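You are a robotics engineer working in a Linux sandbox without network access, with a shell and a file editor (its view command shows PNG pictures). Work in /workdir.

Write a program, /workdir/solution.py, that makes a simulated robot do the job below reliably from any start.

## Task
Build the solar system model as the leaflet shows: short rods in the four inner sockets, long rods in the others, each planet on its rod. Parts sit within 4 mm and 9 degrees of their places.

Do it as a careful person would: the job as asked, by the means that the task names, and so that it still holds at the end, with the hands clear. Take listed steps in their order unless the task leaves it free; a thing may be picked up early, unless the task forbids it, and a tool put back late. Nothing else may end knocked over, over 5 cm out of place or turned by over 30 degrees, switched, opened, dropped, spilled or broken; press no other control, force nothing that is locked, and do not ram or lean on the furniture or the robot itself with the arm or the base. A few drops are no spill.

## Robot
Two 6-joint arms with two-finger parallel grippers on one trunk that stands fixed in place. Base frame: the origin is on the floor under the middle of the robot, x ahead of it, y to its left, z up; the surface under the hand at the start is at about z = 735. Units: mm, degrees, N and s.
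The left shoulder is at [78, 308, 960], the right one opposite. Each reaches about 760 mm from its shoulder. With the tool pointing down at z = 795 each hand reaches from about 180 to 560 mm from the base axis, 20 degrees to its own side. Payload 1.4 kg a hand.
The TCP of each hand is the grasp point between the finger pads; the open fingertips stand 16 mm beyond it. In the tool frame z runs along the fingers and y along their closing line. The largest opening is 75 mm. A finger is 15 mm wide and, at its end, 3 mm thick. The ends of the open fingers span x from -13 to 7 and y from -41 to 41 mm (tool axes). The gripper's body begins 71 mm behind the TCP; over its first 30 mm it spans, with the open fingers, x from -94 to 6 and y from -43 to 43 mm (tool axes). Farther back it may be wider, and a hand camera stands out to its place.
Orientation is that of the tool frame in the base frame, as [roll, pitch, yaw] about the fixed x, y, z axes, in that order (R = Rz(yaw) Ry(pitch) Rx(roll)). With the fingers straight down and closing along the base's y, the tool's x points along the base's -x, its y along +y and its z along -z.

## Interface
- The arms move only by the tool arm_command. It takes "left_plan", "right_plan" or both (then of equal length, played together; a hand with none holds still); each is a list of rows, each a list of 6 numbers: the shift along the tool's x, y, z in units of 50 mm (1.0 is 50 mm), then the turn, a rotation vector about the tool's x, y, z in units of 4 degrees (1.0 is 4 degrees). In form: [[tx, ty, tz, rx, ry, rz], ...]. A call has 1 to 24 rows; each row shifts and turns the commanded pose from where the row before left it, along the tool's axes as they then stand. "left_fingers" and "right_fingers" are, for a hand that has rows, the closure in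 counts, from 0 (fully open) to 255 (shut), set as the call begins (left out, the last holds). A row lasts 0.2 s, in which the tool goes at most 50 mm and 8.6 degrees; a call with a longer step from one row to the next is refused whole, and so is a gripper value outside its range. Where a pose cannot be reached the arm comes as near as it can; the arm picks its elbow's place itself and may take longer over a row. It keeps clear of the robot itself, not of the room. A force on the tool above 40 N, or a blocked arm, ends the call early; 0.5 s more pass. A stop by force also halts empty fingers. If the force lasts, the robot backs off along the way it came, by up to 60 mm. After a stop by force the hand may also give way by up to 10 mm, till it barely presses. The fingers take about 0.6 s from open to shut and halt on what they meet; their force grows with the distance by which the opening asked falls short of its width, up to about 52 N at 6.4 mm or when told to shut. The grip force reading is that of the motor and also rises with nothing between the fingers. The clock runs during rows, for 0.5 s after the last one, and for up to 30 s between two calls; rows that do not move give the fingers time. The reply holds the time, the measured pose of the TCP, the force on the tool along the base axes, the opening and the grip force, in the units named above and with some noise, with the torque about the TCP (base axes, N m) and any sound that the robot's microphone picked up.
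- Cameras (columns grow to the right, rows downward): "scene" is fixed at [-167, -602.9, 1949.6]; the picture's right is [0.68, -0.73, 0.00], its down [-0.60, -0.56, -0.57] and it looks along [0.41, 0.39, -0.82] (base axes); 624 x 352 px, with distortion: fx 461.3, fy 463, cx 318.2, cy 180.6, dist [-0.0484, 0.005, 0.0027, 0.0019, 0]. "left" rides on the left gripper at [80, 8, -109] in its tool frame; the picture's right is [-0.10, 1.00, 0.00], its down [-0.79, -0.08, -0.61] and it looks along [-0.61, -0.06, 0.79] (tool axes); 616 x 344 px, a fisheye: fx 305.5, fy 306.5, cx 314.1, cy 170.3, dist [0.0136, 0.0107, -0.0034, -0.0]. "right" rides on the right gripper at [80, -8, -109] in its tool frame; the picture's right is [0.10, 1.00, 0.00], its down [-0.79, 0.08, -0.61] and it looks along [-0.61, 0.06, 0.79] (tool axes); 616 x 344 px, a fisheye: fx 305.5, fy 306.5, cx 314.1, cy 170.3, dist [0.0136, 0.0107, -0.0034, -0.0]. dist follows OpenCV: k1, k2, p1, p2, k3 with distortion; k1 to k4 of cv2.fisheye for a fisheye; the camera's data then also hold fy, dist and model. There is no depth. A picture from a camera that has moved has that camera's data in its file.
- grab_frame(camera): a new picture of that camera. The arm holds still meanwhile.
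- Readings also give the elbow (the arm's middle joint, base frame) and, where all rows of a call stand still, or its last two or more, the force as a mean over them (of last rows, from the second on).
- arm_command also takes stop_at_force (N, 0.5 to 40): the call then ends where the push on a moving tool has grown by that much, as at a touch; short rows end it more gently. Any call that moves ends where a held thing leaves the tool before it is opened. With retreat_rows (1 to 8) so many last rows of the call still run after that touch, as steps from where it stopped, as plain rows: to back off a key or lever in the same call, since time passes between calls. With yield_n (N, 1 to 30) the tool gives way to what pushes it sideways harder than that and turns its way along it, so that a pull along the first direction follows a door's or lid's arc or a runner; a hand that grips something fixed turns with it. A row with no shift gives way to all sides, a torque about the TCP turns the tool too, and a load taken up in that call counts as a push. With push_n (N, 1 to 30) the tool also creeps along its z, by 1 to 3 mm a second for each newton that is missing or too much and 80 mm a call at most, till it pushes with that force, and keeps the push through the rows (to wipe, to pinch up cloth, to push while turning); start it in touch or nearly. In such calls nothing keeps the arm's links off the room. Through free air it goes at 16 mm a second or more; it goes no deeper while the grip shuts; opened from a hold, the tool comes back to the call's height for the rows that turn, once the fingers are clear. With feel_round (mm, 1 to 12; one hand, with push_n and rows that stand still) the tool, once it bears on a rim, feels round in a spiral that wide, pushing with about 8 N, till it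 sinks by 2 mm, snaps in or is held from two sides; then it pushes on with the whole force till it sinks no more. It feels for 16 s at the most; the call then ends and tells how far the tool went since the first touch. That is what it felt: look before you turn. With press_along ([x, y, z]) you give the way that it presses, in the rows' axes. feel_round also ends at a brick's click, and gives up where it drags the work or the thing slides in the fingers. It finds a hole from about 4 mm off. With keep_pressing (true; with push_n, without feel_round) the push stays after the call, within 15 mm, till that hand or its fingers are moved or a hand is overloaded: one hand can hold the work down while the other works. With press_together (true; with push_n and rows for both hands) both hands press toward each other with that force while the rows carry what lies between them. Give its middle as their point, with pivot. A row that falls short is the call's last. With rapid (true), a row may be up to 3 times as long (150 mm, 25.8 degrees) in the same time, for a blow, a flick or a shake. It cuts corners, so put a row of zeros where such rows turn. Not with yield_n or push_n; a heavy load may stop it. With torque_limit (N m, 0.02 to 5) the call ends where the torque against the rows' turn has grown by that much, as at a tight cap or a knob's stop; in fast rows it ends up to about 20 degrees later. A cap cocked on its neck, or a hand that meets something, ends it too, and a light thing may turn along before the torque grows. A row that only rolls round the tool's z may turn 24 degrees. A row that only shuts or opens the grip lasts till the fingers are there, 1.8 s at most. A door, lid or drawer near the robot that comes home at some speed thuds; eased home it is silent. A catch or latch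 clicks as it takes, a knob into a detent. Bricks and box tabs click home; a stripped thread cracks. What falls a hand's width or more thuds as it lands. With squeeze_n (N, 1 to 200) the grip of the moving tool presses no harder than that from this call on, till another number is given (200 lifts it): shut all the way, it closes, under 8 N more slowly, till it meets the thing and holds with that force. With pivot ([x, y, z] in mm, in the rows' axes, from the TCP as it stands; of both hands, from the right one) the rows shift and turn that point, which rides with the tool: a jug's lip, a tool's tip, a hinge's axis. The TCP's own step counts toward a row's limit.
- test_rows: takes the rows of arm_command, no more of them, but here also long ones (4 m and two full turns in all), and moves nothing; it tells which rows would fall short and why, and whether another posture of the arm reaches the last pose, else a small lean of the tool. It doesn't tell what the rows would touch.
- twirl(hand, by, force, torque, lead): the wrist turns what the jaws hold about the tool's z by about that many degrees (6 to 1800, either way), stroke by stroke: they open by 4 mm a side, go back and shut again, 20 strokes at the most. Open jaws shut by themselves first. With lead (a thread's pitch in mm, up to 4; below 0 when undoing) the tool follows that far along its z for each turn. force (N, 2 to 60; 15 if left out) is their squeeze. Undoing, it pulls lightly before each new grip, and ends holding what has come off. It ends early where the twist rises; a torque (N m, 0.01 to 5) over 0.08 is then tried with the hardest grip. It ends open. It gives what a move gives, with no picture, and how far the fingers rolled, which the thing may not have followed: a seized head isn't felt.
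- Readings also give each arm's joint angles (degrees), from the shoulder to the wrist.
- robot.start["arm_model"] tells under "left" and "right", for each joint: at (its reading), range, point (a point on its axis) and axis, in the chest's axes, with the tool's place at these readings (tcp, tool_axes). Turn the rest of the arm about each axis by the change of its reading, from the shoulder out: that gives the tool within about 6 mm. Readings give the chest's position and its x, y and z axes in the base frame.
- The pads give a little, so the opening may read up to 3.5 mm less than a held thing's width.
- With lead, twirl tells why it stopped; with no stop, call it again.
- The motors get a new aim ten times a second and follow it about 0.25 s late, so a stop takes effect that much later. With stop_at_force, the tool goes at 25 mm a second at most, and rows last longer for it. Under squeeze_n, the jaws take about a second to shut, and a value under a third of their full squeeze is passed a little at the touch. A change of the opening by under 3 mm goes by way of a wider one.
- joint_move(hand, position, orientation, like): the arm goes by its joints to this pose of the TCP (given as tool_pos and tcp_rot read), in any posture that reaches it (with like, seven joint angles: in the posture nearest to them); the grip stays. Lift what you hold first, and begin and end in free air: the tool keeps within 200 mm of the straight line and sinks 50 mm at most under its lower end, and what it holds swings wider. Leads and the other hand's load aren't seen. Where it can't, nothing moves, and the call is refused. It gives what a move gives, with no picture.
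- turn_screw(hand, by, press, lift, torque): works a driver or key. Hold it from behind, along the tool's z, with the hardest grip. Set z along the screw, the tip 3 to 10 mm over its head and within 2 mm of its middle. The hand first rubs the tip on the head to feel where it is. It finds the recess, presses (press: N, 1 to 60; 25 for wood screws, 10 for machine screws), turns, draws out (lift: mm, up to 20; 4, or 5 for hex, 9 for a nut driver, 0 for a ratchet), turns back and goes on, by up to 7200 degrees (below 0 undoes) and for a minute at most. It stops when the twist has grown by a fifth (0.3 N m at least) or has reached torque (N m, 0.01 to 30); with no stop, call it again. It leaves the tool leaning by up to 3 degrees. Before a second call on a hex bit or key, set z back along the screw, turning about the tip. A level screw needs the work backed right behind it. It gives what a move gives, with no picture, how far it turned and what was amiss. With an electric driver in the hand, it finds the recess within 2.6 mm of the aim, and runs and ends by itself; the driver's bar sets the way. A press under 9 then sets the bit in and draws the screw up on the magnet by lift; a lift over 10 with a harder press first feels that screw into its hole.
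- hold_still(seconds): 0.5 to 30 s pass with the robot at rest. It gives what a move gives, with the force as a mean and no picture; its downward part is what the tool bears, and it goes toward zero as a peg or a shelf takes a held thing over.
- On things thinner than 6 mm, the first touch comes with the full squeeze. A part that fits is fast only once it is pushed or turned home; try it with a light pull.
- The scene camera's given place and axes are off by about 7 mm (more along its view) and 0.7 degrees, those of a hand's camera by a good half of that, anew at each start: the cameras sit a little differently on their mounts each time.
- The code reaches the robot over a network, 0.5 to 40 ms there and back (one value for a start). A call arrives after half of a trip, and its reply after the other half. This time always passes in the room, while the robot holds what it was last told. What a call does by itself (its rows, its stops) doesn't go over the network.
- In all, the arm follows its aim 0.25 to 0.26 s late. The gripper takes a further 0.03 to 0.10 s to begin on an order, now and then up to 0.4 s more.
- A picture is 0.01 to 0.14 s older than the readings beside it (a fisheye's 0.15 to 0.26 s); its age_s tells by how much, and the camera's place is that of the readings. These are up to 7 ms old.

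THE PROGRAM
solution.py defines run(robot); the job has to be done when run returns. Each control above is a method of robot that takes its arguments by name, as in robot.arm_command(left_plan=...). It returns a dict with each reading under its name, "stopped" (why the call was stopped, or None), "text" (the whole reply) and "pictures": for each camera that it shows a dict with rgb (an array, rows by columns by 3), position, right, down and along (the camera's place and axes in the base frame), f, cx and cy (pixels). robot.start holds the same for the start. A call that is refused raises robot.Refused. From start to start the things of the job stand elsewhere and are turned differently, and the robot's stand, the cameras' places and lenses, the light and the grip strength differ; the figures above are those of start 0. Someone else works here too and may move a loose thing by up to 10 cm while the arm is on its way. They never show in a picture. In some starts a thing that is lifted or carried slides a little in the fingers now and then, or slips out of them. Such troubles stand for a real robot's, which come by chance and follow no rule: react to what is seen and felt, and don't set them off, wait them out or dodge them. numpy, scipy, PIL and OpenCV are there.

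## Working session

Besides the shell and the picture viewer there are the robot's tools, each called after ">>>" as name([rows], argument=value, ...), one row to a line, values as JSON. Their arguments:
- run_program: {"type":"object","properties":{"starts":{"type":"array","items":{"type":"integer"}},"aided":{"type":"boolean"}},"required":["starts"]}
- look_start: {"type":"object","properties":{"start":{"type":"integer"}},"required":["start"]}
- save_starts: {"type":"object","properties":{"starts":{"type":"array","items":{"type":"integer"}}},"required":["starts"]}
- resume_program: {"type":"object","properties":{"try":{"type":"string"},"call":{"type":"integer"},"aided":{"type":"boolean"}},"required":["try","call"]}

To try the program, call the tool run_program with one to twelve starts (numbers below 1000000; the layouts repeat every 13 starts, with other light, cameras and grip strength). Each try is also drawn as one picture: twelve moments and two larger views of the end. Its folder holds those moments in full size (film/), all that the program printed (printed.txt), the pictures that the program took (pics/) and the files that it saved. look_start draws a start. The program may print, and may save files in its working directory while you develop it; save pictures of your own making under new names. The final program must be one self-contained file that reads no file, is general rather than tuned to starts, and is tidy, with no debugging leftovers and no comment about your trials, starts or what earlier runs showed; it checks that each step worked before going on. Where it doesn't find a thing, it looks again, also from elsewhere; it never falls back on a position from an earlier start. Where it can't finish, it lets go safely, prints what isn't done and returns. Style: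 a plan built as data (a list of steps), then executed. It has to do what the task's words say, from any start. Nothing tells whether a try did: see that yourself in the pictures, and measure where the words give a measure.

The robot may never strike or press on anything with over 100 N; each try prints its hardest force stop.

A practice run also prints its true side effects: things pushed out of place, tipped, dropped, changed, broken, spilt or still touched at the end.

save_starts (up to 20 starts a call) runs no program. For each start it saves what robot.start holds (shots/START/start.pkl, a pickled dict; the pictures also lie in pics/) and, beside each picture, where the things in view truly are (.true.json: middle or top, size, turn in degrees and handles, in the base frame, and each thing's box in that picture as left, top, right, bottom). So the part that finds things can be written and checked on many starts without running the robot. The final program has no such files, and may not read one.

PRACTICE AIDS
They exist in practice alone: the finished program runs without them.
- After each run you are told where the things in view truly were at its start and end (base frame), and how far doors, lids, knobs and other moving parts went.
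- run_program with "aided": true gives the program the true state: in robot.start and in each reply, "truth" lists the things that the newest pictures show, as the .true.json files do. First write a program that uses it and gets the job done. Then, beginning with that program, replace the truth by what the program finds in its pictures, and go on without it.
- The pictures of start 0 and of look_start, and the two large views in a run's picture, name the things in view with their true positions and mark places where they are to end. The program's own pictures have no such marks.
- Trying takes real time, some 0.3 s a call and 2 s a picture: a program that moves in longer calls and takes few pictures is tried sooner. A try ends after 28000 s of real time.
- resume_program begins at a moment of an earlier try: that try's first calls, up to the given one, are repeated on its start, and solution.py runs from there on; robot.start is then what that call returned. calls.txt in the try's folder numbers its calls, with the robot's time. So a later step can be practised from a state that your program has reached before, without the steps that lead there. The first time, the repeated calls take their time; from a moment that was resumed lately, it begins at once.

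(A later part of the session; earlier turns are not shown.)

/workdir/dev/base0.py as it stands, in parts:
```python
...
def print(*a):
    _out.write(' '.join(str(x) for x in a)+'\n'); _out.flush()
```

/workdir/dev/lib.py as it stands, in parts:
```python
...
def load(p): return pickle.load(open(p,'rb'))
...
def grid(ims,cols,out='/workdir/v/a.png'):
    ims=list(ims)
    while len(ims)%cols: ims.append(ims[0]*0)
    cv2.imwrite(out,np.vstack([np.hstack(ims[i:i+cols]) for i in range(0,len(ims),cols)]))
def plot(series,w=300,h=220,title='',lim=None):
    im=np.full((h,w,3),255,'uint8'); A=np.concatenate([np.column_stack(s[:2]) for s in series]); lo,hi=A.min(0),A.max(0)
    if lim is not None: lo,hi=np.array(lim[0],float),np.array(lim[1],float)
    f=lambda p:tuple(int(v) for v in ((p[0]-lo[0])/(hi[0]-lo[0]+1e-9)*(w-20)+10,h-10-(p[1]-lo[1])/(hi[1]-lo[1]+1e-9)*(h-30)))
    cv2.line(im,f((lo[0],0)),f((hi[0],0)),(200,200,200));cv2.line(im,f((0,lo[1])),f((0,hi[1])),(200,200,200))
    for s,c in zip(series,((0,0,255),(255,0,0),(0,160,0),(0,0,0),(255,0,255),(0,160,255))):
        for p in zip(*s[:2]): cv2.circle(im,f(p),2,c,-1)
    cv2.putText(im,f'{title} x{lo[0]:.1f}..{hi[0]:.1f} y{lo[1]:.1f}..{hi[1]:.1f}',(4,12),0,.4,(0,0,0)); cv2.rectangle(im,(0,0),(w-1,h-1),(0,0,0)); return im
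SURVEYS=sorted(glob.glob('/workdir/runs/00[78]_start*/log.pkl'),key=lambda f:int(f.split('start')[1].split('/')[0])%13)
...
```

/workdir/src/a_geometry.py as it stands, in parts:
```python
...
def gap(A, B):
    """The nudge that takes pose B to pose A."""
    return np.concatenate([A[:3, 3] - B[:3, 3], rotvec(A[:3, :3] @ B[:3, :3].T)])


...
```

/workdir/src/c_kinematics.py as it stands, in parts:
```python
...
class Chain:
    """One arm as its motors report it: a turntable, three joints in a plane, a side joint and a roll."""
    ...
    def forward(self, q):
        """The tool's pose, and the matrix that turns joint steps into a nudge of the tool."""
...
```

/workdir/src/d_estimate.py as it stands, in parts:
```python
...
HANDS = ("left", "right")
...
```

```bash
cd /workdir; cat > dev/v4.py <<'E'
from lib import *
ims=[]
for run in sys.argv[1:]:
    rec=load(f'/workdir/runs/{run}/rec.pkl')
    for hn in HANDS:
        R=[r for r in rec if r['hand']==hn]; S=[r for r in R if r['tag']=='stair']
        c=np.degrees([r['c'][-1] for r in S]); q=np.degrees([r['q'] for r in S])
        for j in range(6): ims.append(plot([(c[a:b,j]-c[:,j].mean(),c[a:b,j]-q[a:b,j]) for a,b in((0,10),(10,30),(30,50))],260,220,f'{hn[0]}{j+1}'))
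        print(run,hn)
        for r,r2 in zip(R[50::2],R[51::2]): print(r['tag'],np.degrees(r['c'][-1]-r['q']),'late',np.degrees(r2['q']-r['q']))
grid(ims,6)
E
cd dev; python3 v4.py 013_start5 013_start21
```

```text
013_start5 left
ramp0.1 [-0.13 -0.75  0.47 -0.47 -0.54 -0.22] late [-0.01 -0.01  0.02 -0.01 -0.   -0.01]
ramp0.1 [ 0.42  0.81 -0.88  0.43  0.47  0.3 ] late [ 0.01  0.   -0.03  0.03  0.    0.01]
ramp0.2 [-0.2  -0.5   0.17 -0.27 -0.4  -0.49] late [0. 0. 0. 0. 0. 0.]
ramp0.2 [ 0.3   0.65 -0.52  0.09  0.3   0.17] late [-0.   -0.01 -0.01  0.02  0.   -0.  ]
ramp0.4 [-0.19 -0.84  0.51 -0.47 -0.31 -0.08] late [-0.01 -0.01  0.02 -0.   -0.   -0.01]
ramp0.4 [ 0.41  0.72 -0.81  0.56  0.47  0.59] late [-0.   -0.01 -0.01  0.02 -0.   -0.  ]
ramp0.8 [-0.25 -0.75  0.52 -0.44 -0.27 -0.44] late [0. 0. 0. 0. 0. 0.]
ramp0.8 [ 0.31  0.92 -0.94  0.58  0.43  0.48] late [ 0.    0.03 -0.04  0.01  0.    0.  ]
ramp1.5 [-0.35 -0.49 -0.09  0.07 -0.41 -0.33] late [-0.01 -0.01  0.02 -0.   -0.   -0.01]
ramp1.5 [ 0.28  0.79 -0.84  0.4   0.39  0.45] late [ 0.    0.02 -0.05  0.03  0.    0.  ]
013_start5 right
ramp0.1 [-0.07 -1.32  0.7  -0.85  0.2  -0.66] late [-0.01 -0.01  0.02 -0.01 -0.01 -0.01]
ramp0.1 [ 0.06  0.28 -0.09 -0.25  0.7  -0.18] late [-0.01  0.01 -0.04  0.03 -0.   -0.01]
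ramp0.2 [-0.36 -1.52  1.2  -1.26  0.14 -1.07] late [-0.01 -0.01  0.02 -0.01 -0.01 -0.01]
ramp0.2 [ 0.32  0.57 -0.64  0.38  1.01 -0.18] late [ 0.01  0.01 -0.02  0.01  0.01  0.01]
ramp0.4 [-0.27 -1.58  0.99 -1.01  0.04 -0.92] late [0. 0. 0. 0. 0. 0.]
ramp0.4 [ 0.25  0.24 -0.27  0.23  1.03 -0.33] late [-0.01  0.02 -0.03  0.01 -0.   -0.01]
ramp0.8 [-0.15 -1.43  1.03 -1.18  0.14 -1.06] late [-0.   -0.03  0.05 -0.02 -0.   -0.  ]
ramp0.8 [ 0.26  0.23 -0.02 -0.04  0.8  -0.24] late [ 0.01  0.   -0.03  0.03  0.01  0.01]
ramp1.5 [-0.1  -1.67  1.02 -1.16  0.01 -0.87] late [0. 0. 0. 0. 0. 0.]
ramp1.5 [ 0.15  0.73 -0.42  0.18  0.86 -0.05] late [0. 0. 0. 0. 0. 0.]
013_start21 left
ramp0.1 [-0.17 -0.97  0.55 -0.57 -0.69 -0.27] late [0. 0. 0. 0. 0. 0.]
ramp0.1 [ 0.5   0.71 -0.5   0.15  0.4   0.68] late [ 0.01  0.01 -0.02  0.01  0.    0.01]
ramp0.2 [-0.38 -0.82  0.34 -0.37 -0.54 -0.47] late [ 0.01 -0.02  0.02 -0.01  0.    0.01]
ramp0.2 [ 0.3   0.96 -0.88  0.58  0.39  0.28] late [-0.01  0.02 -0.02  0.01 -0.   -0.01]
ramp0.4 [-0.16 -0.72  0.38 -0.58 -0.42 -0.46] late [-0.01 -0.    0.   -0.    0.01  0.09]
ramp0.4 [ 0.34  0.69 -0.64  0.43  0.54  0.22] late [-0.    0.03 -0.05  0.04  0.1   0.  ]
ramp0.8 [-0.11 -0.54 -0.1   0.04 -0.39 -0.4 ] late [-0.02  0.01 -0.02  0.01  0.01  0.08]
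ramp0.8 [ 0.48  0.8  -0.84  0.55  0.57  0.66] late [0. 0. 0. 0. 0. 0.]
ramp1.5 [-0.06 -0.64  0.31 -0.39 -0.44 -0.15] late [-0.01 -0.01  0.02 -0.   -0.   -0.01]
ramp1.5 [ 0.61  0.93 -0.92  0.49  0.57  0.69] late [ 0.01  0.01 -0.02  0.01  0.    0.01]
013_start21 right
ramp0.1 [-0.   -0.73 -0.05 -0.18 -0.42  0.02] late [-0.01 -0.01  0.02 -0.01 -0.01 -0.01]
ramp0.1 [ 0.46  0.67 -0.71  0.43  0.29  0.28] late [0. 0. 0. 0. 0. 0.]
ramp0.2 [-0.01 -0.65  0.01 -0.26 -0.77 -0.31] late [0. 0. 0. 0. 0. 0.]
ramp0.2 [ 0.57  1.12 -1.53  1.22  0.3   0.58] late [ 0.01  0.01 -0.02  0.01  0.01  0.01]
ramp0.4 [-0.12 -1.17  0.47 -0.58 -0.66 -0.11] late [-0.01 -0.01  0.02 -0.01 -0.01 -0.01]
ramp0.4 [ 0.79  0.76 -1.09  0.98  0.61  0.83] late [-0.01  0.02 -0.03  0.01 -0.   -0.01]
ramp0.8 [-0.09 -1.21  0.75 -0.83 -0.7  -0.17] late [-0.01 -0.01  0.02 -0.01 -0.01 -0.01]
ramp0.8 [ 0.46  0.62 -0.57  0.57  0.47  0.47] late [ 0.    0.02 -0.06  0.04  0.    0.  ]
ramp1.5 [ 0.19 -1.09  0.5  -0.56 -0.35  0.08] late [-0.   -0.01 -0.01  0.02 -0.   -0.  ]
ramp1.5 [ 0.62  1.16 -1.19  0.86  0.47  0.54] late [ 0.    0.03 -0.05  0.02  0.    0.  ]
```

View /workdir/v/a.png

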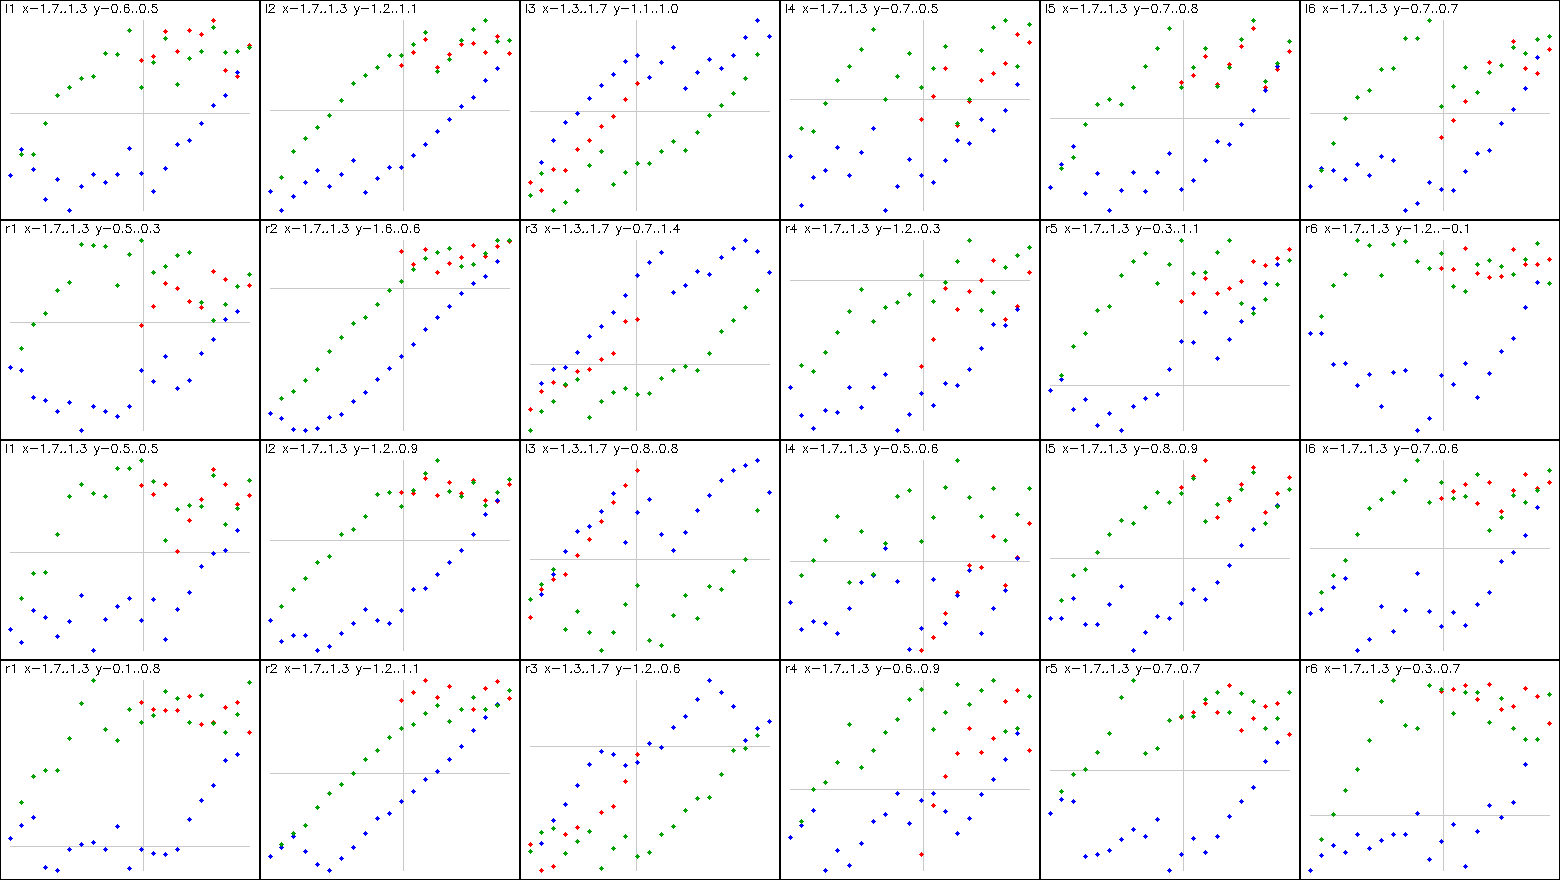

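```bash
cd /workdir; python3 - <<'E'
import sys; sys.path.insert(0,'/workdir/dev')
from lib import *
rec=load('/workdir/runs/013_start21/rec.pkl')
R=[r for r in rec if r['hand']=='left']; S=R[:50]
for a,b in zip(S,S[1:]): print(np.degrees(b['c'][-1]-a['c'][-1])[0].round(2),np.degrees(b['q']-a['q']),np.delete(np.array(b['j'])-a['j'],2),gap(b['read'],a['read'])[:3],b['F'])
E
```

```text
0.15 [ 0.19  0.17 -0.03  0.08  0.05  0.1 ] [0.1 0.1 0.  0.  0.1 0.1] [-1.  -0.6 -0.8] [ 0.2 -0.2  1.3]
0.15 [ 0.1  -0.02 -0.    0.02  0.01  0.1 ] [0.1 0.  0.  0.  0.  0.1] [-0.4 -0.5  0.1] [0.5 1.3 1.5]
0.15 [0.48 0.34 0.01 0.04 0.65 0.29] [0.5 0.4 0.  0.  0.6 0.2] [-1.3 -0.5 -2. ] [-1.2  1.5 -0.5]
0.15 [0. 0. 0. 0. 0. 0.] [0. 0. 0. 0. 0. 0.] [0. 0. 0.] [-1.   1.4  0.8]
0.15 [ 0.05  0.27 -0.01  0.16  0.02  0.35] [0.1 0.2 0.  0.2 0.1 0.4] [-1.1  0.2 -1.4] [-1.   1.6 -0.2]
0.15 [-0.    0.01  0.01 -0.02  0.    0.  ] [0. 0. 0. 0. 0. 0.] [ 0.   0.  -0.1] [-1.8  1.6 -0.1]
0.15 [ 0.23  0.37 -0.11  0.42  0.54  0.04] [ 0.2  0.4 -0.1  0.4  0.6  0.1] [-1.3  1.2 -1.5] [-2.2  1.3 -0.3]
0.15 [ 0.25  0.17 -0.06 -0.   -0.01  0.25] [0.3 0.1 0.  0.  0.  0.2] [-0.9 -1.4 -0.7] [-2.1  2.7 -0.6]
0.15 [ 0.11 -0.04  0.08 -0.04  0.01  0.11] [0.1 0.1 0.  0.  0.  0.2] [-0.6 -0.4 -0.1] [-2.3  1.9  0.4]
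-0.15 [ 0.02  0.03 -0.04  0.04  0.1   0.02] [0. 0. 0. 0. 0. 0.] [0.1 0.1 0. ] [-2.   1.6  0.3]
-0.15 [-0.05 -0.   -0.02  0.03  0.    0.05] [-0.1  0.   0.   0.   0.  -0.1] [0.2 0.2 0.1] [-1.  -0.2  0.6]
-0.15 [-0.13  0.06 -0.05 -0.05 -0.1  -0.03] [-0.1  0.   0.   0.  -0.1  0. ] [ 0.6  0.2 -0.2] [-0.1 -0.9  0. ]
-0.15 [-0.09  0.02 -0.01 -0.02 -0.01 -0.09] [-0.1  0.  -0.1  0.   0.   0. ] [ 0.4  0.4 -0.1] [-1.2  0.6  0.5]
-0.15 [-0.02 -0.02  0.11 -0.5   0.02  0.07] [ 0.   0.   0.2 -0.6  0.   0. ] [ 1.3 -0.8 -0.5] [ 1.4 -1.3  0.4]
-0.15 [-0.07 -0.02  0.02 -0.01 -0.   -0.07] [-0.1  0.   0.   0.   0.  -0.1] [0.2 0.4 0. ] [ 0.8 -1.9 -0.4]
-0.15 [0. 0. 0. 0. 0. 0.] [0. 0. 0. 0. 0. 0.] [0. 0. 0.] [ 1.7 -1.8 -0.1]
-0.15 [-0.35 -0.14  0.56 -0.39 -0.24 -0.25] [-0.4 -0.1  0.5 -0.3 -0.2 -0.2] [-0.3  2.1 -1.4] [ 1.9 -2.5  0.1]
-0.15 [-0.05  0.08 -0.1   0.12 -0.03 -0.05] [0. 0. 0. 0. 0. 0.] [0.1 0.2 0. ] [ 1.1 -1.3 -0.1]
-0.15 [-0.26 -0.01  0.04 -0.04 -0.02 -0.26] [-0.2  0.   0.   0.   0.  -0.2] [ 0.9  1.4 -0.1] [ 1.3 -1.9  0.4]
-0.15 [-0.11 -0.18  0.45 -0.52 -0.17 -0.42] [-0.1 -0.2  0.4 -0.5 -0.2 -0.4] [ 0.1  0.5 -0.8] [ 2.1 -2.5 -1.1]
-0.15 [-0.09 -0.27  0.28 -0.33 -0.01  0.11] [-0.1 -0.2  0.3 -0.3 -0.1  0. ] [0.4 0.2 0.3] [ 2.5 -1.8 -1. ]
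-0.15 [0. 0. 0. 0. 0. 0.] [-0.1  0.   0.   0.   0.   0. ] [0. 0. 0.] [ 1.6 -1.3  0. ]
-0.15 [-0.42 -0.04 -0.04 -0.11 -0.7  -0.32] [-0.4 -0.1  0.  -0.1 -0.6 -0.3] [1.  0.1 0.4] [ 2.5 -2.5 -0.5]
-0.15 [-0.02 -0.01  0.02 -0.01  0.01  0.08] [0. 0. 0. 0. 0. 0.] [0.  0.1 0. ] [ 0.9 -1.7  0.2]
-0.15 [-0.08 -0.11  0.03 -0.01  0.02 -0.08] [-0.1 -0.1  0.   0.   0.  -0.1] [0.4 0.4 0.5] [ 1.4 -1.6 -0.3]
-0.15 [-0.24 -0.31  0.07 -0.21 -0.15 -0.65] [-0.3 -0.3  0.  -0.2 -0.2 -0.6] [1.6 0.7 1.4] [ 2.1 -2.   0.1]
-0.15 [-0.19 -0.14  0.11 -0.16 -0.37 -0.09] [-0.1 -0.2  0.2 -0.2 -0.3 -0.1] [ 0.3 -0.1  0.4] [ 2.3 -3.   0.2]
-0.15 [ 0.01 -0.09  0.1  -0.11  0.03  0.01] [0. 0. 0. 0. 0. 0.] [0.  0.  0.1] [ 0.8 -2.1 -0.5]
-0.15 [-0.22 -0.37  0.42 -0.3  -0.16 -0.12] [-0.2 -0.4  0.5 -0.4 -0.1  0. ] [0.  1.1 0.4] [ 3.  -1.3 -1.1]
0.15 [0. 0. 0. 0. 0. 0.] [0. 0. 0. 0. 0. 0.] [0. 0. 0.] [ 2.  -2.2 -0.3]
0.15 [ 0.02 -0.04  0.26  0.07 -0.07  0.03] [ 0.   0.   0.2  0.1 -0.1  0. ] [-1.7  0.7 -0.7] [-0.5  0.4 -0.2]
0.15 [ 0.14  0.03 -0.04  0.04  0.1   0.04] [0.2 0.  0.  0.  0.  0. ] [-0.3 -0.5  0. ] [0.1 0.  0.1]
0.15 [-0.04 -0.01 -0.    0.02 -0.   -0.03] [-0.1  0.   0.   0.   0.   0. ] [0.1 0.2 0.1] [ 0.8 -0.7 -0.4]
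0.15 [-0.04  0.08 -0.17  0.51 -0.   -0.03] [ 0.   0.  -0.1  0.5  0.1  0. ] [-0.9  0.9  0.4] [-2.3  1.1 -1.3]
0.15 [ 0.09 -0.09  0.12 -0.13  0.03  0.09] [0.1 0.  0.  0.  0.  0. ] [-0.3 -0.4  0. ] [-0.2  0.3  0. ]
0.15 [ 0.19  0.11 -0.34  0.39  0.18  0.1 ] [ 0.2  0.  -0.3  0.3  0.2  0.1] [-0.2 -0.7  0.8] [-2.3  1.9 -0.5]
0.15 [ 0.17  0.    0.02 -0.02  0.01  0.07] [0.1 0.  0.  0.  0.  0.1] [-0.6 -0.8 -0.1] [-1.7  2.2 -0.7]
0.15 [ 0.01 -0.09  0.1  -0.1   0.03  0.01] [0.1 0.  0.  0.  0.  0. ] [0.  0.  0.1] [-1.8  2.1 -1.2]
0.15 [ 0.15  0.13 -0.19  0.12  0.23  0.45] [0.1 0.  0.  0.  0.2 0.4] [ 0.1 -0.7  0. ] [-2.4  2.3 -1. ]
0.15 [ 0.11  0.31 -0.61  0.42  0.07  0.01] [ 0.1  0.4 -0.7  0.5  0.1  0. ] [ 0.8 -1.1  0.7] [-1.6  3.7 -0.5]
0.15 [ 0.26 -0.02  0.01  0.02  0.02  0.26] [0.3 0.  0.  0.  0.  0.3] [-1.  -1.3  0.1] [-1.3  1.6  1.1]
0.15 [ 0.44 -0.03  0.08 -0.01  0.52  0.14] [0.4 0.  0.  0.  0.6 0.2] [-1.  -0.7 -0.2] [-2.   2.5 -0.9]
0.15 [0. 0. 0. 0. 0. 0.] [0. 0. 0. 0. 0. 0.] [0. 0. 0.] [-2.5  2.1  0.5]
0.15 [ 0.13  0.49 -0.29  0.35  0.1   0.54] [ 0.1  0.5 -0.2  0.3  0.1  0.5] [-0.9 -0.4 -1.5] [-2.8  2.4  0. ]
0.15 [ 0.15  0.2  -0.33  0.26  0.07  0.06] [ 0.2  0.1 -0.3  0.2  0.   0. ] [ 0.  -0.9  0.2] [-2.6  2.4 -0.7]
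0.15 [0. 0. 0. 0. 0. 0.] [0.  0.  0.  0.  0.  0.1] [0. 0. 0.] [-3.   2.2 -0.3]
0.15 [ 0.39  0.4  -0.66  0.43  0.59  0.2 ] [ 0.4  0.4 -0.6  0.4  0.6  0.2] [ 0.7 -1.4  0.3] [-2.6  2.7 -1. ]
0.15 [ 0.07  0.02 -0.02  0.01  0.    0.07] [0. 0. 0. 0. 0. 0.] [-0.2 -0.4  0. ] [-1.4  1.7  0.4]
0.15 [ 0.01  0.01 -0.02  0.01  0.    0.01] [0. 0. 0. 0. 0. 0.] [ 0.  -0.1  0. ] [-1.   1.8 -0.4]
```

```bash
cd /workdir; python3 - <<'E'
import sys; sys.path.insert(0,'/workdir/dev')
from lib import *
m=load(SURVEYS[0])['start']['arm_model']
for run,hn in (('013_start21','left'),('013_start5','right')):
    rec=load(f'/workdir/runs/{run}/rec.pkl'); ch=Chain(m[hn],np.array([0,0,960.]))
    S=[r for r in rec if r['hand']==hn][:50]; C0=ch.forward(S[0]['c'][-1])[0]
    for k,(a,b) in enumerate(zip(S,S[1:])):
        if 14<k<29 or k>35 or k<9:
            C=ch.forward(b['c'][-1])[0]; d=gap(b['read'],a['read']); dc=gap(C,ch.forward(a['c'][-1])[0]); R=C[:3,:3].T
            print(k,'dc',dc[:3],np.degrees(dc[3:]),'dread',d[:3],np.degrees(d[3:]).round(1),'tool',(R@d[:3]).round(1),np.degrees(R@d[3:]).round(1))
E
```

```text
0 dc [-0.31 -0.46 -0.24] [0.2  0.04 0.01] dread [-1.  -0.6 -0.8] [ 0.2  0.2 -0.1] tool [ 0.8 -0.9  0.7] [-0.1  0.2  0.1]
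1 dc [-0.32 -0.46 -0.24] [0.2  0.04 0.01] dread [-0.4 -0.5  0.1] [0. 0. 0.] tool [ 0.2 -0.6 -0.1] [0. 0. 0.]
2 dc [-0.32 -0.46 -0.24] [0.2  0.04 0.01] dread [-1.3 -0.5 -2. ] [ 0.7 -0.1 -0.1] tool [ 1.2 -0.9  1.9] [-0.7  0.2  0.2]
3 dc [-0.32 -0.45 -0.24] [0.2  0.04 0.01] dread [0. 0. 0.] [0. 0. 0.] tool [0. 0. 0.] [0. 0. 0.]
4 dc [-0.32 -0.45 -0.24] [0.2  0.03 0.01] dread [-1.1  0.2 -1.4] [0.2 0.3 0.3] tool [ 1.2 -0.2  1.3] [-0.1  0.4 -0.3]
5 dc [-0.32 -0.45 -0.24] [0.2  0.03 0.01] dread [ 0.   0.  -0.1] [0. 0. 0.] tool [ 0.  -0.   0.1] [0. 0. 0.]
6 dc [-0.32 -0.45 -0.24] [0.2  0.03 0.01] dread [-1.3  1.2 -1.5] [ 0.8  0.2 -0.1] tool [1.7 0.6 1.4] [-0.7  0.5  0.2]
7 dc [-0.32 -0.45 -0.24] [0.2  0.03 0.01] dread [-0.9 -1.4 -0.7] [0.  0.1 0. ] tool [ 0.4 -1.6  0.6] [-0.   0.1  0. ]
8 dc [-0.32 -0.45 -0.23] [0.2  0.03 0.01] dread [-0.6 -0.4 -0.1] [0. 0. 0.] tool [ 0.4 -0.6  0.1] [0. 0. 0.]
15 dc [0.32 0.46 0.24] [-0.2  -0.04 -0.01] dread [0. 0. 0.] [0. 0. 0.] tool [0. 0. 0.] [0. 0. 0.]
16 dc [0.32 0.46 0.24] [-0.2  -0.04 -0.01] dread [-0.3  2.1 -1.4] [-0.2  0.2  0.1] tool [1.1 1.9 1.3] [ 0.2  0.1 -0.1]
17 dc [0.31 0.46 0.24] [-0.2  -0.04 -0.01] dread [0.1 0.2 0. ] [0.  0.1 0. ] tool [-0.   0.2  0. ] [0.  0.1 0. ]
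18 dc [0.31 0.46 0.24] [-0.2  -0.04 -0.01] dread [ 0.9  1.4 -0.1] [0. 0. 0.] tool [-0.4  1.6  0.1] [0. 0. 0.]
19 dc [0.31 0.46 0.24] [-0.2  -0.04 -0.01] dread [ 0.1  0.5 -0.8] [-0.3 -0.1 -0.3] tool [0.1 0.5 0.8] [ 0.2 -0.2  0.3]
20 dc [0.31 0.46 0.24] [-0.2  -0.04 -0.01] dread [0.4 0.2 0.3] [-0.2 -0.2  0.2] tool [-0.3  0.3 -0.3] [ 0.1 -0.3 -0.2]
21 dc [0.31 0.46 0.24] [-0.2  -0.04 -0.01] dread [0. 0. 0.] [0. 0. 0.] tool [0. 0. 0.] [0. 0. 0.]
22 dc [0.31 0.46 0.24] [-0.2  -0.04 -0.01] dread [1.  0.1 0.4] [-0.7  0.2  0. ] tool [-0.9  0.4 -0.3] [ 0.7 -0.  -0.1]
23 dc [0.31 0.46 0.24] [-0.2  -0.05 -0.01] dread [0.  0.1 0. ] [0.  0.  0.1] tool [ 0.   0.1 -0. ] [-0.  -0.  -0.1]
24 dc [0.31 0.46 0.24] [-0.2  -0.05 -0.01] dread [0.4 0.4 0.5] [-0.  -0.1  0. ] tool [-0.3  0.5 -0.5] [-0.  -0.1  0. ]
25 dc [0.31 0.46 0.24] [-0.19 -0.05 -0.01] dread [1.6 0.7 1.4] [-0.3 -0.3 -0.4] tool [-1.4  1.2 -1.3] [ 0.2 -0.4  0.4]
26 dc [0.31 0.46 0.24] [-0.19 -0.05 -0.01] dread [ 0.3 -0.1  0.4] [-0.4  0.   0.1] tool [-0.4 -0.  -0.4] [ 0.4 -0.1 -0.1]
27 dc [0.31 0.46 0.24] [-0.19 -0.05 -0.02] dread [0.  0.  0.1] [-0.  -0.1 -0. ] tool [-0.  -0.  -0.1] [ 0.  -0.1  0. ]
28 dc [0.31 0.46 0.24] [-0.19 -0.05 -0.02] dread [0.  1.1 0.4] [-0.3 -0.1  0.1] tool [ 0.3  1.  -0.5] [ 0.2 -0.2 -0.1]
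36 dc [-0.31 -0.46 -0.24] [0.2  0.04 0.01] dread [-0.6 -0.8 -0.1] [-0.  -0.  -0.1] tool [ 0.3 -1.   0.1] [0.  0.  0.1]
37 dc [-0.31 -0.46 -0.24] [0.2  0.04 0.01] dread [0.  0.  0.1] [-0.  -0.1 -0. ] tool [-0.  -0.  -0.1] [ 0.  -0.1  0. ]
38 dc [-0.31 -0.46 -0.24] [0.2  0.04 0.01] dread [ 0.1 -0.7  0. ] [ 0.2 -0.1  0.3] tool [-0.3 -0.6  0. ] [-0.2 -0.  -0.3]
39 dc [-0.31 -0.46 -0.24] [0.2  0.04 0.01] dread [ 0.8 -1.1  0.7] [ 0.1  0.1 -0.1] tool [-1.2 -0.8 -0.6] [-0.1  0.1  0.1]
40 dc [-0.31 -0.46 -0.24] [0.2  0.04 0.01] dread [-1.  -1.3  0.1] [0. 0. 0.] tool [ 0.5 -1.6 -0.2] [0. 0. 0.]
41 dc [-0.32 -0.46 -0.24] [0.2  0.04 0.01] dread [-1.  -0.7 -0.2] [ 0.4 -0.3 -0.3] tool [ 0.7 -1.   0.1] [-0.5 -0.1  0.3]
42 dc [-0.32 -0.46 -0.24] [0.2  0.04 0.01] dread [0. 0. 0.] [0. 0. 0.] tool [0. 0. 0.] [0. 0. 0.]
43 dc [-0.32 -0.45 -0.24] [0.2  0.04 0.01] dread [-0.9 -0.4 -1.5] [0.4 0.4 0.4] tool [ 0.8 -0.7  1.4] [-0.2  0.5 -0.4]
44 dc [-0.32 -0.45 -0.24] [0.2  0.03 0.01] dread [ 0.  -0.9  0.2] [ 0.1  0.1 -0.1] tool [-0.3 -0.8 -0.2] [-0.1  0.1  0.1]
45 dc [-0.32 -0.45 -0.24] [0.2  0.03 0.01] dread [0. 0. 0.] [0. 0. 0.] tool [0. 0. 0.] [0. 0. 0.]
46 dc [-0.32 -0.45 -0.24] [0.2  0.03 0.01] dread [ 0.7 -1.4  0.3] [ 0.6 -0.2 -0.2] tool [-1.2 -1.1 -0.2] [-0.6 -0.   0.2]
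47 dc [-0.32 -0.45 -0.24] [0.2  0.03 0.01] dread [-0.2 -0.4  0. ] [0. 0. 0.] tool [ 0.1 -0.4 -0. ] [0. 0. 0.]
48 dc [-0.32 -0.45 -0.23] [0.2  0.03 0.01] dread [ 0.  -0.1  0. ] [0. 0. 0.] tool [-0.  -0.1 -0. ] [0. 0. 0.]
0 dc [-0.56  0.83 -0.63] [-0.11  0.09 -0.06] dread [ 0.1  0.7 -1.7] [-0.   0.1 -0.1] tool [0.7 0.6 1.6] [0.1 0.1 0.1]
1 dc [-0.56  0.83 -0.63] [-0.11  0.09 -0.06] dread [-0.2  0.3 -0.5] [ 0.  -0.1  0. ] tool [0.3 0.4 0.4] [ 0.  -0.1 -0. ]
2 dc [-0.56  0.83 -0.62] [-0.11  0.09 -0.06] dread [-1.7  0.  -3.5] [-0.4  0.5 -0.2] tool [3.3 0.7 2. ] [0.3 0.6 0.1]
3 dc [-0.57  0.82 -0.62] [-0.11  0.08 -0.06] dread [-0.8  1.4 -0.2] [0. 0. 0.] tool [0.2 1.6 0.1] [0. 0. 0.]
4 dc [-0.57  0.82 -0.62] [-0.11  0.08 -0.06] dread [-0.5  1.3  0. ] [0. 0. 0.] tool [-0.1  1.4  0. ] [0. 0. 0.]
5 dc [-0.57  0.82 -0.62] [-0.11  0.08 -0.06] dread [ 0.   0.  -0.1] [0. 0. 0.] tool [0.1 0.  0.1] [0. 0. 0.]
6 dc [-0.57  0.82 -0.62] [-0.11  0.08 -0.06] dread [-2.3 -0.1 -2.4] [-0.4  0.6 -0.1] tool [3.1 0.9 0.8] [ 0.2  0.7 -0. ]
7 dc [-0.58  0.82 -0.62] [-0.11  0.08 -0.06] dread [-0.7  1.2  0. ] [0. 0. 0.] tool [ 0.1  1.4 -0.1] [0. 0. 0.]
8 dc [-0.58  0.81 -0.62] [-0.11  0.08 -0.06] dread [-0.6  1.  -0.8] [0. 0. 0.] tool [0.5 1.2 0.6] [0. 0. 0.]
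15 dc [ 0.56 -0.83  0.62] [ 0.11 -0.09  0.06] dread [ 1.3 -0.7  0.3] [0.3 0.  0.3] tool [-0.9 -1.2  0.3] [-0.4 -0.1 -0.1]
16 dc [ 0.56 -0.83  0.63] [ 0.11 -0.09  0.06] dread [ 0.4 -0.5  0. ] [-0.1 -0.  -0.1] tool [-0.1 -0.6  0.1] [ 0.1  0.  -0. ]
17 dc [ 0.56 -0.83  0.63] [ 0.11 -0.09  0.06] dread [ 1.9 -0.4  0.9] [ 0.2 -0.2  0.1] tool [-1.8 -1.2  0.2] [-0.1 -0.3 -0. ]
18 dc [ 0.55 -0.83  0.63] [ 0.11 -0.09  0.06] dread [ 0.  -0.1  0.1] [ 0.   0.  -0.1] tool [-0.  -0.1 -0.1] [ 0.1 -0.   0.1]
19 dc [ 0.55 -0.83  0.63] [ 0.11 -0.09  0.06] dread [ 0.5 -1.  -0.1] [-0.1 -0.  -0.1] tool [ 0.  -1.1  0.1] [ 0.1  0.  -0. ]
20 dc [ 0.55 -0.84  0.63] [ 0.11 -0.09  0.06] dread [ 0.1 -1.8 -2.4] [-0.2 -0.1  0.3] tool [ 1.9 -1.7  1.6] [-0.   0.  -0.3]
21 dc [ 0.55 -0.84  0.63] [ 0.11 -0.09  0.06] dread [ 0.6 -1.2  0. ] [0. 0. 0.] tool [-0.  -1.3  0. ] [0. 0. 0.]
22 dc [ 0.54 -0.84  0.63] [ 0.11 -0.09  0.06] dread [ 0.3 -0.4  0. ] [-0.   0.  -0.1] tool [-0.1 -0.5  0.1] [ 0.1 -0.   0.1]
23 dc [ 0.54 -0.84  0.63] [ 0.11 -0.09  0.06] dread [ 1.3 -1.3  0.4] [ 0.2 -0.1  0.2] tool [-0.7 -1.7  0. ] [-0.2 -0.2 -0.1]
24 dc [ 0.54 -0.84  0.63] [ 0.11 -0.09  0.06] dread [ 0.5 -0.7  0.3] [0. 0. 0.] tool [-0.3 -0.8 -0.2] [0. 0. 0.]
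25 dc [ 0.53 -0.85  0.63] [ 0.11 -0.09  0.06] dread [ 1.  -0.5  1.1] [ 0.2 -0.1  0.2] tool [-1.2 -0.9 -0.5] [-0.3 -0.2 -0.1]
26 dc [ 0.53 -0.85  0.63] [ 0.11 -0.1   0.06] dread [ 0.7 -1.1  1. ] [ 0.  -0.1  0. ] tool [-0.7 -1.3 -0.7] [ 0.  -0.1 -0. ]
27 dc [ 0.53 -0.85  0.63] [ 0.1  -0.1   0.06] dread [ 0.7 -1.3  1.1] [ 0.2 -0.1  0.2] tool [-0.7 -1.5 -0.9] [-0.3 -0.2 -0.1]
28 dc [ 0.53 -0.85  0.63] [ 0.1  -0.1   0.06] dread [ 0.5 -1.3  0.2] [ 0.1 -0.2  0. ] tool [-0.  -1.4 -0.2] [ 0.  -0.2 -0. ]
36 dc [-0.55  0.84 -0.63] [-0.11  0.09 -0.06] dread [-0.4  1.2 -0.1] [0. 0. 0.] tool [-0.1  1.3  0.2] [0. 0. 0.]
37 dc [-0.55  0.84 -0.63] [-0.11  0.09 -0.06] dread [-1.1  1.5  0.2] [-0.1 -0.1 -0.1] tool [ 0.2  1.8 -0.4] [ 0.2  0.  -0. ]
38 dc [-0.55  0.83 -0.63] [-0.11  0.09 -0.06] dread [-0.5  0.  -0.2] [ 0.   0.1 -0.1] tool [ 0.5  0.2 -0.1] [0.  0.1 0.2]
39 dc [-0.55  0.83 -0.63] [-0.11  0.09 -0.06] dread [0.1 1.2 0.5] [ 0.1 -0.1  0.1] tool [-0.8  1.  -0.1] [-0.1 -0.1  0. ]
40 dc [-0.56  0.83 -0.63] [-0.11  0.09 -0.06] dread [-1.1  1.2  0.6] [-0.2  0.  -0.2] tool [ 0.1  1.6 -0.8] [0.3 0.1 0.1]
41 dc [-0.56  0.83 -0.63] [-0.11  0.09 -0.06] dread [0.  1.  0.4] [ 0.  -0.1 -0.1] tool [-0.6  0.9 -0.1] [ 0.1 -0.1  0.1]
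42 dc [-0.56  0.83 -0.62] [-0.11  0.09 -0.06] dread [-0.3  0.9 -0.3] [-0.  -0.   0.1] tool [0.1 0.9 0.3] [-0.1 -0.  -0.1]
43 dc [-0.57  0.82 -0.62] [-0.11  0.08 -0.06] dread [-0.8  0.8 -1. ] [-0.   0.1  0. ] tool [0.9 1.1 0.6] [-0.   0.1 -0. ]
44 dc [-0.57  0.82 -0.62] [-0.11  0.08 -0.06] dread [-1.1  1.1 -0.8] [-0.6  0.2 -0.1] tool [0.9 1.5 0.3] [ 0.5  0.4 -0.2]
45 dc [-0.57  0.82 -0.62] [-0.11  0.08 -0.06] dread [-0.6  1.4 -0.5] [-0.1 -0.  -0.1] tool [0.2 1.5 0.4] [ 0.1  0.  -0. ]
46 dc [-0.57  0.82 -0.62] [-0.11  0.08 -0.06] dread [-0.4  0.5 -0.3] [0. 0. 0.] tool [0.3 0.6 0.2] [0. 0. 0.]
47 dc [-0.58  0.82 -0.62] [-0.11  0.08 -0.06] dread [-0.3  0.5  0.2] [0. 0. 0.] tool [-0.1  0.6 -0.2] [0. 0. 0.]
48 dc [-0.58  0.81 -0.62] [-0.11  0.08 -0.06] dread [-1.4  0.5 -1.8] [ 0.   0.3 -0.2] tool [1.9 1.1 0.9] [-0.   0.3  0.2]
```

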